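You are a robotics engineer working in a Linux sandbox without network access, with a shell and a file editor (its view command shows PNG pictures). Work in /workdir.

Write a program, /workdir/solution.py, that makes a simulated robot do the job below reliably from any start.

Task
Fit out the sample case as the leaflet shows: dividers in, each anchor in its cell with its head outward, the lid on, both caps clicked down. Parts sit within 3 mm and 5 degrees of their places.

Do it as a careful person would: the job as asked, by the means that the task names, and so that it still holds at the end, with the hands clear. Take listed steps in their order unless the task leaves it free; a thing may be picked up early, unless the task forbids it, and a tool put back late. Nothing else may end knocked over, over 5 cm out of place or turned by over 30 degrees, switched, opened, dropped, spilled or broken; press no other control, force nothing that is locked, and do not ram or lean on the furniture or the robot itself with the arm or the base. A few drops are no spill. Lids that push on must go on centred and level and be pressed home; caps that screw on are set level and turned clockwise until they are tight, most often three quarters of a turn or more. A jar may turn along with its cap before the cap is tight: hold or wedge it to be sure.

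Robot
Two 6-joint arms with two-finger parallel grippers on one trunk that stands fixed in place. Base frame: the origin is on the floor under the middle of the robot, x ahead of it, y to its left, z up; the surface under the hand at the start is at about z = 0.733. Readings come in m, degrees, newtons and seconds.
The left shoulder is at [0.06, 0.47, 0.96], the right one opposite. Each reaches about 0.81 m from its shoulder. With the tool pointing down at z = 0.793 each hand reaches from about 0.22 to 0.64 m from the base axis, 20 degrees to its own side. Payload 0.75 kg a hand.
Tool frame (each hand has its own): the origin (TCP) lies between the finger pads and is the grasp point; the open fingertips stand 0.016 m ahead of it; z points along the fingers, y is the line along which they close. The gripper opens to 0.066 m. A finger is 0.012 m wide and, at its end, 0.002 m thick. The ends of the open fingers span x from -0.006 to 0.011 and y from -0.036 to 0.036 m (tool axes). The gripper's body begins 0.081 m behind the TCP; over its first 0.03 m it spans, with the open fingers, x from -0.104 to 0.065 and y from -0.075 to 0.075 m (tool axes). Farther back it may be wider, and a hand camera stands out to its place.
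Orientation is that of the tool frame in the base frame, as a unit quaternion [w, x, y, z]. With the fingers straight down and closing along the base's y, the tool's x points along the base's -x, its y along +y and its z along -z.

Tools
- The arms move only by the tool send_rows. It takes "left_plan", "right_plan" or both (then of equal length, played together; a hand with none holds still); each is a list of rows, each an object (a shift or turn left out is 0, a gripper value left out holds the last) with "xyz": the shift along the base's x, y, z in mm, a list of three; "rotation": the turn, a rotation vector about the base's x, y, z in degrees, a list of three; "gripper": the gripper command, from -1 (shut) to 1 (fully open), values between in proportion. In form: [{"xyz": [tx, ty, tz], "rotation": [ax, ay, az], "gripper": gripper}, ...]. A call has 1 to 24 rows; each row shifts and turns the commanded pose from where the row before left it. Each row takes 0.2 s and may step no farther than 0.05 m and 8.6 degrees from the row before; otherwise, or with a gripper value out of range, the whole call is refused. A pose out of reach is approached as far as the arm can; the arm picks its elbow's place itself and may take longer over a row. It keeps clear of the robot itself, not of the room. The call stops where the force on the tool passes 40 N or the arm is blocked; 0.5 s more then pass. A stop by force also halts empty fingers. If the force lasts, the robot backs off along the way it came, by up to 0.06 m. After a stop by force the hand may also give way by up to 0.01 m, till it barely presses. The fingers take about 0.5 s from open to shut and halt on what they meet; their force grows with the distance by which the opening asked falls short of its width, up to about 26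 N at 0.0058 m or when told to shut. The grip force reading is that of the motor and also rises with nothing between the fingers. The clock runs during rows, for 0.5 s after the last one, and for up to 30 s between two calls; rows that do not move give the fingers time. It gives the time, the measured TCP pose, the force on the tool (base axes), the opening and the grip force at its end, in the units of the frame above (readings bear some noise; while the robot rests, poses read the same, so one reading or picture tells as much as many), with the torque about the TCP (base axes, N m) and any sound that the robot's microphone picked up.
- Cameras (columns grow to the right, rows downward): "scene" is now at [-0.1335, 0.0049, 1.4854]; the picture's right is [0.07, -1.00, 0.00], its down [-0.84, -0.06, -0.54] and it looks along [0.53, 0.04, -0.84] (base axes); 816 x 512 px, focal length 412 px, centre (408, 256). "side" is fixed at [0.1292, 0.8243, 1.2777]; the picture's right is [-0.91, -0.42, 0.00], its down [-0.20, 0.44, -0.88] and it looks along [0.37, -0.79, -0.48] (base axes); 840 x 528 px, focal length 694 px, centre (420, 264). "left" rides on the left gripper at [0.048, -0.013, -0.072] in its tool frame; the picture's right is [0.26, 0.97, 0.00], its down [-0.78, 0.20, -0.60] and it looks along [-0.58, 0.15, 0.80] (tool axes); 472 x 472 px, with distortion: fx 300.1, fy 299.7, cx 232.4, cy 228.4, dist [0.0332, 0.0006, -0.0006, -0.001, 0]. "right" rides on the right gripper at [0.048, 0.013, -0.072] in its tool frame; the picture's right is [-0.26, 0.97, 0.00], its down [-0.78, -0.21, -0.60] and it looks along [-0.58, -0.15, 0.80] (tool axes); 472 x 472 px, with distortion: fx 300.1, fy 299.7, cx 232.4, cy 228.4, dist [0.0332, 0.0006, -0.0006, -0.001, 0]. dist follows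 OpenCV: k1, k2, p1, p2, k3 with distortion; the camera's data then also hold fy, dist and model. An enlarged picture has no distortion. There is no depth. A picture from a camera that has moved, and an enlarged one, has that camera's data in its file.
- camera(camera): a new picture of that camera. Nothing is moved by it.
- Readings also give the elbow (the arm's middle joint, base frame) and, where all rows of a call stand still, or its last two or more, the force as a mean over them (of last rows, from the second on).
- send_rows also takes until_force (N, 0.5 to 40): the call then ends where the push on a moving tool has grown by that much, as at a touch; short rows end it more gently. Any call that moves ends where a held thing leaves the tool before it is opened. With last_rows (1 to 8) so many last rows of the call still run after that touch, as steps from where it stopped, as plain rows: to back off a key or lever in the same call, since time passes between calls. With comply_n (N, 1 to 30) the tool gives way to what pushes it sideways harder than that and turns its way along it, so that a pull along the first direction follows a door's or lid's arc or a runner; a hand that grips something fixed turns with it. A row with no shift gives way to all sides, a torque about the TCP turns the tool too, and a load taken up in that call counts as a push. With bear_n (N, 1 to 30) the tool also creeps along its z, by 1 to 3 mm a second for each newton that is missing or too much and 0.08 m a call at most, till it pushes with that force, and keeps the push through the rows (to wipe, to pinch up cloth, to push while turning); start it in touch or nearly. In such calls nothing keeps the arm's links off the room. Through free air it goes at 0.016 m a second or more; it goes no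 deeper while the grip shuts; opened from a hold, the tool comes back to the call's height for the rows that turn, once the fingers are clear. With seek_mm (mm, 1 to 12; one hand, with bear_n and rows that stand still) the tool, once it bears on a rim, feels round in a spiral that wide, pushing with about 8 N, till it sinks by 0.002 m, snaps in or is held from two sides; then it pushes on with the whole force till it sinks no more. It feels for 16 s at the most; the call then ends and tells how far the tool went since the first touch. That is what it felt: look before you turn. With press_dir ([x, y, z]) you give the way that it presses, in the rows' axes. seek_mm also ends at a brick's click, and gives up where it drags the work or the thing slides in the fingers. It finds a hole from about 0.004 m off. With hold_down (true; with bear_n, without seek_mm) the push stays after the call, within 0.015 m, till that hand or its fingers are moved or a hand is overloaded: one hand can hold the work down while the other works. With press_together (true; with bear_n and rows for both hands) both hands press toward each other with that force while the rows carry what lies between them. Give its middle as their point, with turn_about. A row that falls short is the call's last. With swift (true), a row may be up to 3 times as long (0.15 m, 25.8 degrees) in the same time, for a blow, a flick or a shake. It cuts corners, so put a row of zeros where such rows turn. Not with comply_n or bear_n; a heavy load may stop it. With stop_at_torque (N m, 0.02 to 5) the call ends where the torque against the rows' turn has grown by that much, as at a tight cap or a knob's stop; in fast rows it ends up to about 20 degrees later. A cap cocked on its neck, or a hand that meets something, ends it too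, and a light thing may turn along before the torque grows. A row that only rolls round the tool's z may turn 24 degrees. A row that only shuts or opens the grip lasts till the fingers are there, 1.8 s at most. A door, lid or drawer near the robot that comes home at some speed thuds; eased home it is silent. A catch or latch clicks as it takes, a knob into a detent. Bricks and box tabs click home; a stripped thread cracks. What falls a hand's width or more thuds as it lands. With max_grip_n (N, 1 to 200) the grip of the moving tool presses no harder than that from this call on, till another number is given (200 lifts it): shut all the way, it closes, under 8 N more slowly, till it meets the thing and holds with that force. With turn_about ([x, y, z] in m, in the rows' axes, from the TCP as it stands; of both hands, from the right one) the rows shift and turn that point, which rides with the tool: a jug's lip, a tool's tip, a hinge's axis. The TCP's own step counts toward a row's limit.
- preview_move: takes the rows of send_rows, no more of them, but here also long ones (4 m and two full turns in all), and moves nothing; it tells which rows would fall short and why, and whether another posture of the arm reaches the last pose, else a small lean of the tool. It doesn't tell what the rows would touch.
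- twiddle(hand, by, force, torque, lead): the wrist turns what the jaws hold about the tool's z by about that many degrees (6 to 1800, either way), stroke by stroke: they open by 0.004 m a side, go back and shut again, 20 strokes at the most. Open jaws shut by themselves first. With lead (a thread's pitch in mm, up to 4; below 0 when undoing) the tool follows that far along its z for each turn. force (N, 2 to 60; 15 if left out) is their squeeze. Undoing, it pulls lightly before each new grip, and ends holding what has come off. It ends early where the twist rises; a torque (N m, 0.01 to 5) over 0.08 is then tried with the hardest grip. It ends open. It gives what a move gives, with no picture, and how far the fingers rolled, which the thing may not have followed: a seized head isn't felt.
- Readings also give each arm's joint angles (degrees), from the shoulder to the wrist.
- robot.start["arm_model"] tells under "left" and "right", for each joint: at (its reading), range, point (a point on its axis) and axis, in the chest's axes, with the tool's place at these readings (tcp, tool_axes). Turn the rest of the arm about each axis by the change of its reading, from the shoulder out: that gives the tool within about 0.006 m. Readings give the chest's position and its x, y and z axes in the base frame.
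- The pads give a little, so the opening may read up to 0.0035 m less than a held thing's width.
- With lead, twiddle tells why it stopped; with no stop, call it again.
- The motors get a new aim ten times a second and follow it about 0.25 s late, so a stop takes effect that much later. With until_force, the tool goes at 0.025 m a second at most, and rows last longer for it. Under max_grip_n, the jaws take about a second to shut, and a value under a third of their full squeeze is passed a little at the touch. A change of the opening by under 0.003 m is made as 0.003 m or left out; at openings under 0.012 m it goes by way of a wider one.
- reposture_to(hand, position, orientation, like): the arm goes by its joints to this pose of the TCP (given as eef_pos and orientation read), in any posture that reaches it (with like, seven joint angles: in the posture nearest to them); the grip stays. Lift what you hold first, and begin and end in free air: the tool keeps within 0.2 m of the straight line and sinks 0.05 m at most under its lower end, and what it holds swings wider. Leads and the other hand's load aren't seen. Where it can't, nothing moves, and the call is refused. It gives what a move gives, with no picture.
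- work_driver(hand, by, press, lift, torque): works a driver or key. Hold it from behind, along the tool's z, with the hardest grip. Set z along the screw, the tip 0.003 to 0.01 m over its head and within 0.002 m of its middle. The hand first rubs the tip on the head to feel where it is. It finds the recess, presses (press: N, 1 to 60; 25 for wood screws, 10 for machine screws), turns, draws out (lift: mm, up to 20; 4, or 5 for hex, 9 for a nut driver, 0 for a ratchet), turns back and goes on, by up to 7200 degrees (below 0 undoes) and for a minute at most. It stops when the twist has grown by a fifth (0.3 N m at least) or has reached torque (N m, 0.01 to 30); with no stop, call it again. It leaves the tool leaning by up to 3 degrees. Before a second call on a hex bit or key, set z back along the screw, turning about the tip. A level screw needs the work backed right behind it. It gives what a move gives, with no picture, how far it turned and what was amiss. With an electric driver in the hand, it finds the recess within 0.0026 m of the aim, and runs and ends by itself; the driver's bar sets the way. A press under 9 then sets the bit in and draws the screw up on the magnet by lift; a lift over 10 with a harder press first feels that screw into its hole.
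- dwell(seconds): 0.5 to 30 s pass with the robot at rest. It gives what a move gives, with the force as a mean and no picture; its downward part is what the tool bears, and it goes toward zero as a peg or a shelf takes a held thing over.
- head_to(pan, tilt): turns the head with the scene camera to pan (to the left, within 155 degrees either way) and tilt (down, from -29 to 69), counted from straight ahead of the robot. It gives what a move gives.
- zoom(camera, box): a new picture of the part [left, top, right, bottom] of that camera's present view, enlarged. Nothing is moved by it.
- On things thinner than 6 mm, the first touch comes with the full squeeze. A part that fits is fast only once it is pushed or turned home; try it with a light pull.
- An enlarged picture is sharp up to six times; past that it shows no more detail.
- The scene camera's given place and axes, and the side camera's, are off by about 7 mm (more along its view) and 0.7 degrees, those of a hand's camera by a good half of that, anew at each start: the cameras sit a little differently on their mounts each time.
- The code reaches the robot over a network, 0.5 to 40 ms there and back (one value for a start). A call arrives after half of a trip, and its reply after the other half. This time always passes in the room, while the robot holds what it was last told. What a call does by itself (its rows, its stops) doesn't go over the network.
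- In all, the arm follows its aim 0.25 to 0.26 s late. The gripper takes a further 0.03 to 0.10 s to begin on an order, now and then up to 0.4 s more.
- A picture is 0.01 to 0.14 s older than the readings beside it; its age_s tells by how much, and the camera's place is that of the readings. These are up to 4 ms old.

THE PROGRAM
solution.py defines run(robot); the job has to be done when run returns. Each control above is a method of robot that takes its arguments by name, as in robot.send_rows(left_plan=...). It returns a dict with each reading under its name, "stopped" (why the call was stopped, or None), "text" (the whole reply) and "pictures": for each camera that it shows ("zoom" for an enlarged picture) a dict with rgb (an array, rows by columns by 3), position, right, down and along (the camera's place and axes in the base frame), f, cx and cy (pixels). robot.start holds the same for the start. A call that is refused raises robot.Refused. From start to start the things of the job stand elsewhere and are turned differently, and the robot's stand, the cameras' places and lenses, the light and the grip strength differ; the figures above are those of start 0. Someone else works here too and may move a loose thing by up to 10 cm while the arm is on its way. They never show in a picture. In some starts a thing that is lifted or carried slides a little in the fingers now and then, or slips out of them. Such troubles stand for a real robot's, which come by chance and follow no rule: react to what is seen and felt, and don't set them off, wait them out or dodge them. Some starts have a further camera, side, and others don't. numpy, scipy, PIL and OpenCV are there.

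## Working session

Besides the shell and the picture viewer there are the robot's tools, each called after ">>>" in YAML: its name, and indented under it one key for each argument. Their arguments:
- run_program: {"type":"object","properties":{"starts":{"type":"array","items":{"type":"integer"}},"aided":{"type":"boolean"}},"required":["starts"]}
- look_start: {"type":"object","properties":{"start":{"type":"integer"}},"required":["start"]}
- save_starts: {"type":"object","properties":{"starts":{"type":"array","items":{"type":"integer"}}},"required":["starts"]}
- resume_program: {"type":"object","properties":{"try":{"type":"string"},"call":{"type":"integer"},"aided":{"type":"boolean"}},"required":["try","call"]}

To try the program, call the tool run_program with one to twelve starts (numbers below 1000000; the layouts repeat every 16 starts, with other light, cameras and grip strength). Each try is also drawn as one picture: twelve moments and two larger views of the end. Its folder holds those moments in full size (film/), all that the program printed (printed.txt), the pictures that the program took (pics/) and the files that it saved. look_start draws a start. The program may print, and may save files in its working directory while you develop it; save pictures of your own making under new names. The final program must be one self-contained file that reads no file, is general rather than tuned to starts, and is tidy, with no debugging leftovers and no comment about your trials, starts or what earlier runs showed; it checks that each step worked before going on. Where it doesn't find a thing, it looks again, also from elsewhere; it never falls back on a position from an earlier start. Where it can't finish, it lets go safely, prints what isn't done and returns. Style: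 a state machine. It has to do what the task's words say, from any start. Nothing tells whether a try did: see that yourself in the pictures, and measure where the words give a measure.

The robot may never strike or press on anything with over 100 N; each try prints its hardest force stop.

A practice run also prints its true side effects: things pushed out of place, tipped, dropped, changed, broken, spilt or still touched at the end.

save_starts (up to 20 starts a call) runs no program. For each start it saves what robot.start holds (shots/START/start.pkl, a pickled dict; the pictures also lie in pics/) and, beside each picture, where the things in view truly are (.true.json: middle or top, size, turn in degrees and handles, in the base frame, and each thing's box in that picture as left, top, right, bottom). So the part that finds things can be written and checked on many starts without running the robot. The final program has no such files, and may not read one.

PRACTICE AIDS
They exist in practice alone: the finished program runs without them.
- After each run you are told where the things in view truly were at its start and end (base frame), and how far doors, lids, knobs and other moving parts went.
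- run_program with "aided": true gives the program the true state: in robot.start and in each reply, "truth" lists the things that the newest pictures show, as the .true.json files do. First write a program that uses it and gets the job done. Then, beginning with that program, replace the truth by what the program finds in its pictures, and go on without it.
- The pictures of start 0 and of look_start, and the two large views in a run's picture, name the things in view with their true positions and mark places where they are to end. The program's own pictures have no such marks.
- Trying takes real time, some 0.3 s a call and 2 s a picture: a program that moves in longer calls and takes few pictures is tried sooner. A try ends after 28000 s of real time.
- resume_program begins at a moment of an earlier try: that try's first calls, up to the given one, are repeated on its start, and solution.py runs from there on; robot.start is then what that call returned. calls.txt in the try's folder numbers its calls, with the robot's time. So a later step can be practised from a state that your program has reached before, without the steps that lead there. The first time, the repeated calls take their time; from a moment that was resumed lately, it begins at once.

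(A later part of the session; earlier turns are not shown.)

```bash
cd /workdir && wc -l src/*.py && cat src/70_parts.py
```

```text
   145 src/10_head.py
   212 src/20_models.py
   298 src/30_vision.py
    99 src/40_overview.py
   130 src/50_chain.py
   251 src/60_arm.py
   220 src/70_parts.py
   293 src/80_bench.py
   243 src/85_plans.py
   203 src/88_work.py
   201 src/90_job.py
  2295 total
# ---------------------------------------------------------------------------------------------- parts

HALF_TURN = turn(z=np.pi)
QUARTER_TURNS = [turn(z=k * np.pi / 2) for k in range(4)]
SLIDES = [spread(x=-5), spread(x=5)]
CELL_LEANS = (0, -9, 9, -17, 17, -24, 24, -32)  # degrees by which a hand may lean along a cell
ANY_COLOUR = range(WOOD, PAPER)

Grasp = collections.namedtuple("Grasp", "pose width gap cost")
Grasp.__doc__ = "The hand's pose in a part's frame, the part's width there, the opening to come with, and a handicap."


def pinch(point, yaw, lean=0, depth=3.0):
    """The hand's pose with its fingertips a little past a point, leaning about the line along which it closes.

    The angles are in degrees.
    """
    return shift(*point) @ downward(yaw * DEG, lean * DEG) @ shift(z=depth) @ inverse(PINCH)


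def perches_on(heights, half_length):
    """The steps that lift each end of a part by one of the heights."""
    return [spread(z=(a + b) / 2, ry=(a - b) / (2 * half_length) / DEG) for a in heights for b in heights]


class Part(Body):
    """A thing on the table. Its pose counts only while it is found, and so is the thing that it lies in.

    pattern, height and turns tell how to search an overview for it, and lies how it may rest on a spot found so.
    seats are the poses in the case in which it is where it belongs; entry is the height over a seat at which it
    begins to go in, and slack how far the fingers open to leave it there.
    play is how far a look may correct its pose, strays are the ways in which it may have shifted unseen, and
    perches those in which it may have stuck over its seat.
    """

    pattern, height, turns, lies = None, 0, 36, [np.eye(4)]
    seats, symmetries, entry, slack = [], [np.eye(4)], 0, 14
    play, strays, perches = spread(0.5, 0.5, rz=0.5), SLIDES, []

    def __init__(self, name, shape):
        super().__init__(name, shape)
        self.found = False
        self.bounds = Shape([(UNKNOWN, box(*zip(shape.low, shape.high)))]).wireframe(15)

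    def known(self):
        return all(frame.found for frame in self.lineage() if isinstance(frame, Part))

    def middle(self):
        return apply(self.world(), (self.shape.low + self.shape.high) / 2)

    def corners(self, margin=0.0):
        return apply(self.world(), box(*zip(self.shape.low - margin, self.shape.high + margin)))

    def ends(self):
        """The points of the part that must be right when it goes into its seat."""
        return np.array([[self.shape.low[0], 0, 0], [self.shape.high[0], 0, 0]])

    def miss(self, seat):
        """How far the ends of a part that lies in the case are from their places in a seat."""
        return min((apply(self.pose, self.ends()) - apply(seat @ symmetry, self.ends())
                    for symmetry in self.symmetries), key=norm)

    def sits_in(self, seat):
        return isinstance(self.parent, Case) and self.found and np.abs(self.miss(seat)).max() < 2.6

    def seated(self):
        return any(self.sits_in(seat) for seat in self.seats)

    def grasps(self, final):
        """The ways to take it: for putting it into its seat if final, else for setting it down elsewhere."""
        return []

    def hand_for(self, target, grasp, final):
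        """The pose of a hand that holds the part so, when the part is at its target."""
        return target @ grasp


class Leaflet(Part):
    pattern = [(ANY_COLOUR, [patch(222, 40)])]
    lies = [turn(z=k * np.pi / 2) @ shift(x=-40) for k in (-1, 1)]


class Case(Part):
    pattern, height, lies = [((FELT,), [patch(CASE_X - 14, CASE_Y - 14)])], 21, QUARTER_TURNS

    def grasps(self, final):
        spots = [((x, k * (CASE_Y - WALL / 2)), 0) for x in (-80, -50, -20, 20, 50, 80) for k in (-1, 1)]
        spots += [((k * (CASE_X - WALL / 2), y), 90) for y in (-66, -38, 38, 66) for k in (-1, 1)]
        return [Grasp(pinch((*point, RIM - depth), yaw + flip, lean), WALL, gap, abs(lean) / 100 + cost)
                for point, yaw in spots for flip in (0, 180) for lean in (0, -12, 12, -25, 25, -38)
                for depth, gap, cost in ((15, 26, 0), (5, 18, 1.5))]

    @staticmethod
    def viewpoints():
        """The poses of an open hand in which its camera looks into all the cells."""
        return [Grasp(side @ shift(55 - 5.5 * lean, 0, 290) @ downward(0, lean * DEG), 0, FULL_GAP, abs(lean) / 100)
                for side in (np.eye(4), HALF_TURN) for lean in (0, 10, -10, -20)]

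    @staticmethod
    def distances(points):
        """How far points of the case's frame lie outside its outline, seen from above."""
        sizes = np.abs(points[..., :2])
        return np.minimum(*[np.linalg.norm(np.maximum(sizes - half, 0), axis=-1)
                            for half in ([CASE_X, CASE_Y], [PIN_X + 9, 12])])


class Rack(Part):
    pattern = [((RED,), [patch(CROSS_HALF, 9, y=-52)]), ((WHITE,), [patch(LONG_HALF, 48, y=13)])]
    height, lies = 22, QUARTER_TURNS


class Divider(Part):
    symmetries, entry = [np.eye(4), HALF_TURN], RIM - FLOOR
    play = spread(0.5, 0.1, rx=0.3, rz=0.05)

    def __init__(self, rack, slot):
        self.cross = slot == 0
        if self.cross:
            super().__init__("cross divider", divider_shape(RED, CROSS_HALF, GROOVES, True))
            self.seats = [shift(z=FLOOR) @ turn(z=np.pi / 2)]
        else:
            super().__init__(f"long divider {slot}", divider_shape(WHITE, LONG_HALF, (0.0,), False))
            self.seats = [shift(y=y, z=FLOOR) for y in GROOVES]
        self.pose, self.parent, self.found = shift(y=RACK_PITCH * (slot - 2), z=RACK_FLOOR), rack, True
        self.perches = perches_on((0, 8, 16, 24, 30), self.shape.high[0])

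    def grasps(self, final):
        return [Grasp(pinch((x, 0, DIVIDER_HEIGHT - 11), yaw, lean), 3, 17, abs(lean) / 60 + abs(x) / 100)
                for x in ((0, -36, 36) if self.cross else (-20, 20, -40, 40))
                for yaw in (0, 180) for lean in (0, -10, 10, -20, 20, -30)]


class Anchor(Part):
    height, turns = 10, 24
    entry, slack = RIM - FLOOR, 3.2
    perches = [spread(y=y, z=z, ry=k * z) for y in (-4, 4) for z, k in ((0, 0), (10, -1), (10, 1))]

    # The rolls, in degrees, in which it is sought. It is set aside with the first and seated with the last:
    # a hook that lies flat would roll away at the least jolt, so it gets its heavy side turned down.
    ROLLS = {"eye": (0, -60, 60, 0), "hook": (-50, 0, -180, -125, -75)}

    def __init__(self, metal, head):
        super().__init__(f"{METAL_NAME[metal]} {head} anchor", anchor_shape(metal, head))
        self.metal, self.pattern = metal, [((metal,), [patch(46, 4.5)])]
        self.round, rolls = head not in self.ROLLS, self.ROLLS.get(head, [0])
        self.play = spread(0.5, 0.5, rx=0 if self.round else 1, rz=0.5)
        self.strays = SLIDES + [spread(y=y, rx=0 if self.round else -5 * y) for y in (-5, 5)]
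        self.waist = min(0, WASHER_AT[head] - 21)  # where it is best taken
        self.shank = WASHER_AT[head] - 16 - self.waist  # how much nearer to the head it can be taken
        self.lies = [side @ lying_anchor(head, roll) for roll in dict.fromkeys(rolls) for side in (np.eye(4), HALF_TURN)]
        outward = turn(z=np.pi * (CELL_X[metal] < 0))
        self.seats = [shift(CELL_X[metal], CELL_Y[head], FLOOR) @ outward @ lying_anchor(head, rolls[-1])]

    def sits_in(self, seat):
        return isinstance(self.parent, Case) and self.found and np.all(np.abs(self.miss(seat)) < [9, 13, 5])

    def off_centre(self):
        """How far it lies from the middle of its cell, along the cell and across it."""
        return self.miss(self.seats[0]).mean(axis=0)[:2]

    def grasps(self, final):
        """The hand may be tilted about the anchor's axis: to get at it, or to roll it on the way."""
        roll = roll_of(self.world())
        to_roll = 0 if self.round else wrap(roll_of((self.seats if final else self.lies)[0]) - roll) / DEG
        if final:
            ways = [0], CELL_LEANS, (0, -15, 15, -28, 28) if self.round else [-to_roll] * (abs(to_roll) < 38)
        else:
            ways = (0, -20, self.shank), range(-54, 37, 6), range(-45, 46, 5)
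        return [Grasp(turn(x=tilt * DEG - roll) @ pinch((self.waist + x, 0, 0), yaw, lean, 3.5 - abs(tilt) / 30),
                      2 * SLEEVE_RADIUS, 30 - abs(tilt) / 4,
                      abs(lean) / 100 + max(abs(tilt), abs(tilt + to_roll)) / 30 + abs(x) / 60)
                for yaw, x, lean, tilt in itertools.product((0, 180), *ways)]

    def touches(self):
        """The ways to put the fingertips on top of it."""
        upright = turn(x=-roll_of(self.world()))
        return [Grasp(upright @ pinch((self.waist, 0, SLEEVE_RADIUS + 5 * np.sin(abs(lean) * DEG)), yaw, lean, 0),
                      0, 3.5, abs(lean) / 40) for yaw in (0, 180) for lean in CELL_LEANS]

    def hand_for(self, target, grasp, final):
        """Where its roll is of less concern, it is rolled so that the hand has no tilt."""
        return target @ turn(x=np.arctan2(-grasp[1, 2], -grasp[2, 2]) if final or self.round else 0) @ grasp


class Lid(Part):
    pattern = [((RED,), [patch(LID_X, 2, y=k * (LID_Y - 4)) for k in (-1, 1)]
                + [patch(2, LID_Y, x=k * (LID_X - 4)) for k in (-1, 1)])]
    height, turns = 3, 90
    pane = Shape([(UNKNOWN, box((0.5 - LID_X, LID_X - 0.5), (0.5 - LID_Y, LID_Y - 0.5), (0.5, LID_PANE - 0.1)))])
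    seats, symmetries, entry, slack = [shift(z=RIM)], [np.eye(4), HALF_TURN], PIN_TOP - RIM, 18
    perches = perches_on((0, PIN_TOP - RIM), PIN_X)

    def grasps(self, final):
        ways = [(90, 2 * HANDLE_X, 32, 0), (0, 2 * HANDLE_Y, FULL_GAP, 1)]
        return [Grasp(pinch((0, 0, HANDLE_TOP - 9), yaw + flip, lean), width, gap, cost + abs(lean) / 60)
                for yaw, width, gap, cost in ways for flip in (0, 180) for lean in range(-48, 37, 6)]


class Cap(Part):
    pattern, height, turns = [((BLACK,), [lathe([(0, 8)], 2)])], 10, 1
    seats = [shift(x=k * PIN_X, z=RIM + LID_PANE) for k in (-1, 1)]
    symmetries, entry = [turn(z=yaw * DEG) for yaw in range(0, 360, 30)], PIN_TOP - RIM - LID_PANE
    play, perches = spread(0.5, 0.5), [spread(z=z) for z in (0, 5, 10)]

    def ends(self):
        return np.array([[0, 0, 0], [0, 0, 10]])

    def sits_in(self, seat):
        return isinstance(self.parent, Case) and self.found and np.all(np.abs(self.miss(seat)) < [3.5, 3.5, 9])

    def grasps(self, final):
        return [Grasp(pinch((0, 0, 10), yaw, lean), 2 * CAP_RADIUS, 36, abs(lean) / 50)
                for yaw in range(0, 360, 15) for lean in ((0, -12, 12, -24) if final else range(-55, 41, 5))]

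    def touches(self):
        """The ways to put the fingertips on top of it."""
        return [Grasp(pinch((0, 0, CAP_HEIGHT), yaw, lean, depth=0), 0, 0, abs(lean) / 15)
                for yaw in range(0, 360, 15) for lean in (0, -10, 10, -20, 20)]
```

```bash
cd /workdir && cat src/85_plans.py src/90_job.py
```

```text
# ---------------------------------------------------------------------------------------------- plans

Plan = collections.namedtuple("Plan", "arm part grasp target final")
Plan.__doc__ = "Which arm takes which part how, and its target: a seat in the case if final, else a pose on the table."

MAX_STRAIN = 1.13


class Planner:
    """Chooses grasps, places and ways that the arms can manage without touching anything else."""

    def __init__(self, bench):
        self.bench, self.arms = bench, bench.arms
        self.palm = palm_shape().wireframe(14)
        self.fingers = {k: finger_shape(k, BLACK).wireframe(4) for k in (-1, 1)}

    def free_arms(self):
        return [arm for arm in self.arms if not arm.held]

    def hand_points(self, gap):
        return np.vstack([self.palm] + [points + [0, k * gap / 2, 0] for k, points in self.fingers.items()])

    def clearance(self, points, ignore=(), limit=20.0):
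        """How near the points come to the things on the table and to the robot's platform."""
        return min(body.shape.distance(apply(inverse(body.world()), points), limit)
                   for body in self.bench.scenery() + [self.bench.platform] if body not in ignore)

    def effort(self, arm, pose, gap, ignore):
        """What speaks against holding the hand so: strain and lack of room."""
        strain = arm.chain.strain(pose)
        if strain > MAX_STRAIN:
            return np.inf
        points = apply(pose, self.hand_points(gap))
        room = min(self.clearance(points, ignore), points[:len(self.palm), 2].min())
        return strain ** 2 + max(0, 1 - room / 8) ** 2 * 3 if room > 0 else np.inf

    def picks(self, part, grasps, count=100, ignore=()):
        """The cheapest ways to get at a part, each as its cost, the arm and the grasp."""
        for arm in self.arms:
            if arm.held is part:
                return [(0, arm, arm.plan.grasp._replace(pose=inverse(part.world()) @ arm.hand.pose))]
        picks = []
        for grasp, arm in itertools.product(sorted(grasps, key=lambda grasp: grasp.cost), self.free_arms()):
            if len(picks) == count and grasp.cost > picks[-1][0]:
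                break
            cost = grasp.cost + self.effort(arm, part.world() @ grasp.pose, grasp.gap, [part, *ignore])
            if cost < np.inf:
                picks = sorted(picks + [(cost, arm, grasp)], key=first)[:count]
        return picks

    def plans(self, part, targets, final):
        """Yields the ways to take a part to targets, given as (handicap, pose), the easiest first.

        The poses are seats in the case if final, else they are counted from the table.
        """
        picks = self.picks(part, part.grasps(final), 100 if final else 16)
        options = sorted(((cost + handicap, arm, grasp, target) for cost, arm, grasp in picks
                          for handicap, target in targets), key=first)
        ready = []
        for cost, arm, grasp, target in options:
            while ready and ready[0][0] <= cost:
                yield ready.pop(0)[1]
            if final:
                put = raised(part.hand_for(self.bench.case.world() @ target, grasp.pose, final), 24)
            else:
                put = part.hand_for(target, grasp.pose, final)
            cost += self.effort(arm, put, grasp.width if final else grasp.gap, [part])
            cost += 0.03 * norm(difference(put, part.world() @ grasp.pose)[3:])
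            if cost < np.inf:
                ready = sorted(ready + [(cost, Plan(arm, part, grasp, target, final))], key=first)
        yield from (plan for _, plan in ready)

    def seats_for(self, part, case_pose):
        """The free seats for a part. Of two loose caps, each gets the pin on its side."""
        seats = self.bench.free_seats(part)
        if isinstance(part, Cap) and all(cap.found for cap in self.bench.caps):
            side = part.middle()[1] - np.mean([cap.middle()[1] for cap in self.bench.caps])
            return [max(seats, key=lambda seat: side * (case_pose @ seat)[1, 3])]
        return seats

    def seat_plan(self, part, seats=None):
        seats = seats or self.seats_for(part, self.bench.case.pose)
        return next(self.plans(part, [(0, seat @ symmetry) for seat in seats for symmetry in part.symmetries], True), None)

    def touch_plan(self, part):
        """A way to put the fingertips on a part that is in its seat."""
        for _, arm, grasp in self.picks(part, part.touches()):
            return Plan(arm, part, grasp, next(filter(part.sits_in, part.seats)), True)
        raise Setback(f"no hand reaches the {part.name}")

    def viewpoint(self):
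        """An arm that is to look into the case, and the pose of its hand for that."""
        case = self.bench.case
        for _, arm, grasp in self.picks(case, case.viewpoints(), 1):
            return arm, case.world() @ grasp.pose
        raise Setback("no hand can look into the case")

    def free_places(self, part, keep_clear):
        """Poses on the table, with handicaps, in which a part is easy to take and off the patches to keep clear."""
        taken = np.float32(~self.bench.table)
        taken[:cells_of([225, 0])[0]] = 1
        for other in self.bench.found():
            if other is not part:
                paint(taken, other.corners(12 if other.shape.high[2] > 25 else 0), 1)
        for points in keep_clear:
            paint(taken, points, 1)
        room = cv2.distanceTransform(np.uint8(taken == 0), cv2.DIST_L2, 5) * GRID_STEP
        spots = np.array(list(itertools.product(range(260, 720, 10), range(-600, 601, 10))), float)
        stretch = np.min([np.linalg.norm(spots - arm.chain.shoulder[:2], axis=1) for arm in self.arms], axis=0)
        way = np.linalg.norm(spots - part.middle()[:2], axis=1)
        places, (length, width) = [], part.shape.high[:2] - [0, 10]
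        footprint = box(np.linspace(-length, length, 7), np.linspace(-width, width, 7), [0])
        for yaw in np.arange(-180, 180, 30) * DEG:
            heading = turn(z=yaw_of(part.world()) + yaw)
            covered = spots[:, None] + apply(heading, footprint)[:, :2]
            free = np.minimum(room[cells_of(covered)].min(axis=1) + 10, room[cells_of(spots)])
            cost = way / 500 + np.maximum(0, 50 - free) / 15 + np.maximum(0, stretch - 490) / 60
            cost[(free < 30) | (way < 25) | (stretch > 700) | (stretch < 240)] = np.inf
            while cost.min() < np.inf:
                places.append((cost.min(), shift(*spots[cost.argmin()]) @ heading @ part.lies[0]))
                cost[np.linalg.norm(spots - spots[cost.argmin()], axis=1) < 55] = np.inf
        return places

    def aside_plan(self, part, case_poses, keep_clear=()):
        """A way to set a part down so that it can go on to one of its seats once the case is in its last pose.

        Failing that, it is a way to bring the part nearer, or to remove a neighbour that keeps the hands from it.
        """
        case, lid = self.bench.case, self.bench.lid
        if not self.picks(part, part.grasps(False), 1):
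            neighbour, hand = self.hindrance(part, len(keep_clear))
            return self.aside_plan(neighbour, case_poses, [*keep_clear, hand])
        places = self.free_places(part, [*keep_clear, *(apply(pose, patch(PIN_X + 20, CASE_Y + 20)) for pose in case_poses)])
        if isinstance(part, Cap) and lid.parent is case:
            places += [(1, lid.world() @ shift(x, y, LID_PANE) @ turn(z=yaw * DEG))
                       for x in (-40, 40) for y in (-50, 50) for yaw in range(0, 360, 30)]
        seats, fallback, dead_ends = self.seats_for(part, case_poses[-1]), None, []
        for plan in self.plans(part, places, False):
            if all(norm(difference(plan.target, other) / spread(150, 150, 30, 40, 40, 40)) > 1 for other in dead_ends):
                with part.imagined_at(plan.target), case.imagined_at(case_poses[-1]):
                    if self.seat_plan(part, seats):
                        return plan
                fallback = fallback or plan
                dead_ends += [plan.target @ symmetry for symmetry in part.symmetries]
        if not fallback:
            raise Setback(f"there is no place for the {part.name}")
        return fallback

    def hindrance(self, part, depth):
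        """The small part that lies most in the way of taking a part, and the points of the hand that would take it."""
        others = [other for other in self.bench.scenery()
                  if isinstance(other, (Anchor, Cap)) and other.parent is None and other is not part]
        picks = self.picks(part, part.grasps(False), 1, others)
        if not picks or depth > 2:
            raise Setback(f"no hand reaches the {part.name}")
        _, _, grasp = picks[0]
        hand = apply(part.world() @ grasp.pose, self.hand_points(grasp.gap))
        return min(others, key=lambda other: other.shape.distance(apply(inverse(other.world()), hand), 20)), hand

    def route(self, arm, goal):
        """Waypoints to a goal: up, across at the lowest height that is clear, and down."""
        points, start = self.hand_points(arm.gap), arm.hand.pose
        if arm.held:
            points = np.vstack([points, apply(arm.grip.pose @ arm.held.pose, arm.held.bounds)])
        routes = []
        for height in (65, 90, 120, 160, 210):
            up, over = (arm.within_reach(raised(pose, max(0, height - apply(pose, points)[:, 2].min())))
                        for pose in (start, goal))
            across = [*arm.level_stops(up, over), over] if arm.held else [over]
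            poses = [arm.chain.forward(joints)[0] for joints in arm.path(across, 40, up)]
            routes.append((self.clearance(np.vstack([apply(pose, points) for pose in poses])), [up, *across]))
            if routes[-1][0] > 14:
                break
        return max(routes, key=first)[1]

    # Moving the case

    def case_stretch(self, pose):
        """How far the arms must stretch, leaning the hands a little, to fill the case at a pose."""
        def stretch(part_middles, points, give):
            arm = min(self.arms, key=lambda arm: norm(arm.chain.shoulder - np.mean(part_middles, axis=0)))
            offsets = np.abs(apply(inverse(pose), arm.chain.shoulder) - points)[:, :2]
            return np.linalg.norm(np.maximum(offsets - give, 0), axis=1).max()

        bench = self.bench
        return max(stretch([anchor.middle() for anchor in bench.anchors[:1]], patch(55.5, 72), (55, 0)),
                   stretch([bench.rack.middle()], patch(0, 54), (55, 0)),
                   stretch([bench.rack.middle()], patch(0, 0), (0, 35)))

    def case_way(self):
        """The poses through which to slide the case into reach, and the small parts that lie in that way."""
        bench, start = self.bench, self.bench.case.world()
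        others = [part for part in bench.found() if bench.case not in part.lineage()]
        outlines = [apply(part.world(), part.bounds[part.bounds[:, 2] == part.shape.low[2]]) for part in others]
        points, firsts = np.vstack(outlines), np.cumsum([0] + [len(outline) for outline in outlines[:-1]])
        small = np.array([isinstance(part, (Anchor, Cap)) for part in others])

        def gaps(pose):
            return np.minimum.reduceat(Case.distances(apply(inverse(pose), points)), firsts)

        def cost_of(goal, margin=0):
            cells, feet = apply(goal, patch(55.5, 72)), apply(goal, patch(CASE_X - 30 - margin, CASE_Y - 35 - margin))
            if cells[:, 0].min() < 274 - margin or not bench.table[cells_of(feet)].all():
                return np.inf
            return max(self.case_stretch(goal), 545) + norm(difference(goal, start) / spread(40, 40, 40, 10, 10, 10))

        goals = [shift(x, y) @ turn(z=yaw_of(start) + yaw * DEG)
                 for x in range(345, 430, 8) for y in range(-80, 101, 10) for yaw in range(-90, 91, 10)]
        inertia = 8 if len(bench.group(bench.case)) == 1 else 20
        best, margins = (cost_of(start, 12) - inertia, [start], []), np.minimum(gaps(start) - 2, 12)
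        for cost, goal in sorted(((cost_of(goal), goal) for goal in goals), key=first):
            if cost >= best[0]:
                break
            for lag, swerve in ((1, 0), (2, 0), (0.6, 0), (1, -40), (1, 40)):
                way = [shift(y=swerve * np.sin(t * np.pi))
                       @ moved(start, difference(goal, start) * np.repeat([t, t ** lag], 3)) for t in np.arange(11) / 10]
                blocking = (np.min([gaps(pose) for pose in way], axis=0) < margins) | (gaps(goal) < 20)
                total = cost + 4 * blocking.sum() + abs(lag - 1) + abs(swerve) / 10
                if total < best[0] and not np.any(blocking & ~small):
                    best = total, way, list(itertools.compress(others, blocking))
        return best[1:]

    def case_plan(self, way):
        """The hold on a wall of the case with which an arm gets farthest along a way, and that part of the way."""
        case, options = self.bench.case, []
        for arm, grasp in itertools.product(self.free_arms(), case.grasps(False)):
            count = next((i for i, pose in enumerate(way) if arm.chain.stretch(pose @ grasp.pose) > 595), len(way))
            if count > 2:
                lever = np.cross(grasp.pose[:3, 3], unit((inverse(way[0]) @ way[count - 1] @ grasp.pose - grasp.pose)[:3, 3]))
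                options.append((grasp.cost + abs(lever[2]) / 80 + (len(way) - count) / 2, arm, grasp, count))
        best_cost, best = np.inf, None
        for cost, arm, grasp, count in sorted(options, key=first):
            for i in (0, count - 1, count // 2):
                if cost < best_cost:
                    with case.imagined_at(way[i]):
                        cost += self.effort(arm, way[i] @ grasp.pose, grasp.gap, [case]) / 2
            if cost < best_cost:
                best_cost, best = cost, Plan(arm, case, grasp, way[:count], False)
        if not best:
            raise Setback("no hand reaches the case")
        return best


# ------------------------------------------------------------------------------------------------ job

TRIES = 8  # for each step with each part
TOLERANCE = 3.0  # how far a part may end from its place
CENTRED = 2.0  # how far an anchor may lie from the middle of its cell without being rolled back

# Poses for the left hand, mirrored for the right one: x, y, z, the camera's side and the lean in degrees.
CALIBRATION_VIEWS = [(480, 380, 150, 90, 20), (380, 200, 140, 180, 10), (400, 120, 140, -120, 10)]
SEARCH_VIEWS = [(330, 400, 150, 0, 0), (330, 240, 150, 0, 0), (330, 70, 150, 0, 0), (480, 150, 170, 100, 20),
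                (520, 380, 190, 180, 15), (450, 330, 190, -90, 10)]


def hand_poses(arm, views):
    return [shift(x, arm.sign * y, z) @ downward(arm.sign * yaw * DEG, lean * DEG) for x, y, z, yaw, lean in views]


class Stuck(Exception):
    """A step has been tried too often."""


class Job:
    """The state machine. Each state is a method that does its step and gives the next state, or None at the end."""

    def __init__(self, robot):
        self.link = Link(robot)
        self.arms = [Arm(self.link, side) for side in ("left", "right")]
        self.bench = Bench(self.link, self.arms)
        self.planner = Planner(self.bench)
        self.worker = Worker(self.bench, self.planner)
        self.part, self.tries, self.clicked = self.bench.case, collections.Counter(), set()

    def run(self):
        state = self.get_ready
        while state:
            try:
                state = state()
            except Setback as setback:
                print(f"Setback: {setback}.")
                state = self.recover
            except Stuck as stuck:
                print(f"Giving up: {stuck}.")
                state = self.give_up

    def attempt(self, step, limit=TRIES):
        self.tries[step, self.part] += 1
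        if self.tries[step, self.part] > limit:
            raise Stuck(f"could not {step} the {self.part.name}")

    @contextlib.contextmanager
    def listening(self):
        """Notes whether the part at hand clicks home meanwhile."""
        clicks = self.link.clicks
        try:
            yield
        finally:
            if self.link.clicks > clicks:
                self.clicked.add(self.part)

    def undone(self):
        return [part for part in self.bench.kit if not part.seated() or isinstance(part, Cap) and part not in self.clicked]

    def strays(self, limit):
        """The anchors that have rolled farther than that from their places, and are worth another try."""
        return [anchor for anchor in self.bench.anchors
                if anchor.seated() and abs(anchor.off_centre()[1]) > limit and self.tries["centre", anchor] < TRIES]

    def get_ready(self):
        for arm in self.arms:
            arm.go(arm.park_pose(), gap=FULL_GAP)
        return self.survey

    def survey(self):
        for arm in self.arms:
            self.worker.park(arm)
        self.bench.survey()
        if not all(arm.calibrated for arm in self.arms):
            return self.calibrate
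        unseen = [part for part in (self.bench.case, *self.bench.kit) if not part.known() and not isinstance(part, Cap)]
        if unseen and not (self.bench.case.found and self.tries["find", unseen[0]]):
            self.part = unseen[0]
            return self.search
        return self.place_case

    def calibrate(self):
        """Shows each hand's camera the table from a few poses, which tells how the arm truly moves."""
        for arm in (arm for arm in self.arms if not arm.calibrated):
            for number, pose in enumerate(hand_poses(arm, CALIBRATION_VIEWS + SEARCH_VIEWS[3:])):
                self.worker.travel(arm, pose, 30)
                if number == 0:
                    arm.find_camera()
                with contextlib.suppress(Setback):
                    self.bench.look(arm)
                arm.calibrated = len(arm.calibration.sightings) >= len(CALIBRATION_VIEWS)
                if arm.calibrated:
                    break
            else:
                raise Setback(f"the {arm.side} camera does not see what it should")
        return self.survey

    def search(self):
        """Looks for a part with the hands' cameras, into the corners that the head's camera can't see."""
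        self.attempt("find", 4)
        if self.part.parent is self.bench.case and self.bench.case.found:
            self.worker.inspect()
        for arm in self.planner.free_arms():
            for pose in hand_poses(arm, SEARCH_VIEWS):
                if not self.part.known():
                    self.worker.travel(arm, pose, FULL_GAP)
                    self.bench.search(arm)
        return self.place_case if self.part.known() else self.survey

    def place_case(self):
        """Slides the case to where both arms reach all of it, after clearing its way."""
        if self.tries["slide", self.bench.case] >= TRIES or all(anchor.seated() for anchor in self.bench.anchors):
            return self.choose
        way, in_the_way = self.planner.case_way()
        if len(way) == 1:
            return self.choose
        self.part = in_the_way[0] if in_the_way else self.bench.case
        if in_the_way:
            self.attempt("set aside")
            self.worker.set_aside(self.planner.aside_plan(self.part, way))
            return self.place_case if len(in_the_way) > 1 else self.survey
        self.attempt("slide")
        self.worker.slide_case(self.planner.case_plan(way))
        return self.survey

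    def choose(self):
        """Picks the next step of the leaflet."""
        if not self.undone():
            return self.finish
        self.part = self.undone()[0]
        if not self.part.known():
            return self.search
        if isinstance(self.part, Anchor) and not self.bench.label_seen:
            raise Setback("the case's label is not in sight")
        if self.part is self.bench.lid and len(self.planner.free_arms()) == 2:
            return self.check_anchors
        return self.click if self.part.seated() else self.fit_part

    def fit_part(self):
        """Puts a part into its seat, or else to a spot from which that can be done."""
        plan = self.planner.seat_plan(self.part)
        if plan and (plan.arm.plan or plan).final:
            self.attempt("seat")
            with self.listening():
                self.worker.seat(plan)
        else:
            self.attempt("set aside")
            self.worker.set_aside(self.planner.aside_plan(self.part, [self.bench.case.pose]))
        return self.check_lid if self.part is self.bench.lid and self.part.seated() else self.choose

    def check_anchors(self):
        """Looks at everything that the lid will cover, and rolls stray anchors to the middles of their cells."""
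        self.worker.inspect()
        if self.undone()[0] is not self.bench.lid:
            return self.survey
        strays = self.strays(CENTRED)
        for self.part in strays:
            self.attempt("centre")
            self.worker.roll_to_centre(self.planner.touch_plan(self.part))
        return self.choose if strays else self.fit_part

    def check_lid(self):
        """Takes the lid off again if putting it on has set an anchor rolling."""
        self.worker.inspect()
        if self.strays(TOLERANCE) and self.part.known() and self.tries["take off", self.part] < 2:
            self.attempt("take off")
            self.worker.set_aside(self.planner.aside_plan(self.part, [self.bench.case.pose]))
        return self.choose

    def click(self):
        self.attempt("click down", 3)
        with self.listening():
            self.worker.click_down(self.planner.touch_plan(self.part))
        return self.choose

    def finish(self):
        self.worker.inspect()
        for arm in self.arms:
            self.worker.park(arm)
        return self.survey if self.undone() else None

    def recover(self):
        self.attempt("get past the setbacks with", 2 * TRIES)
        for arm in self.arms:
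            self.worker.withdraw(arm)
        return self.survey

    def give_up(self):
        for arm in self.arms:
            with contextlib.suppress(Setback):
                self.worker.withdraw(arm)
                if arm.held:
                    self.worker.put_down(arm)
                self.worker.park(arm)
        print("Not done: " + ", ".join(part.name for part in self.undone()) + ".")


def run(robot):
    Job(robot).run()
```

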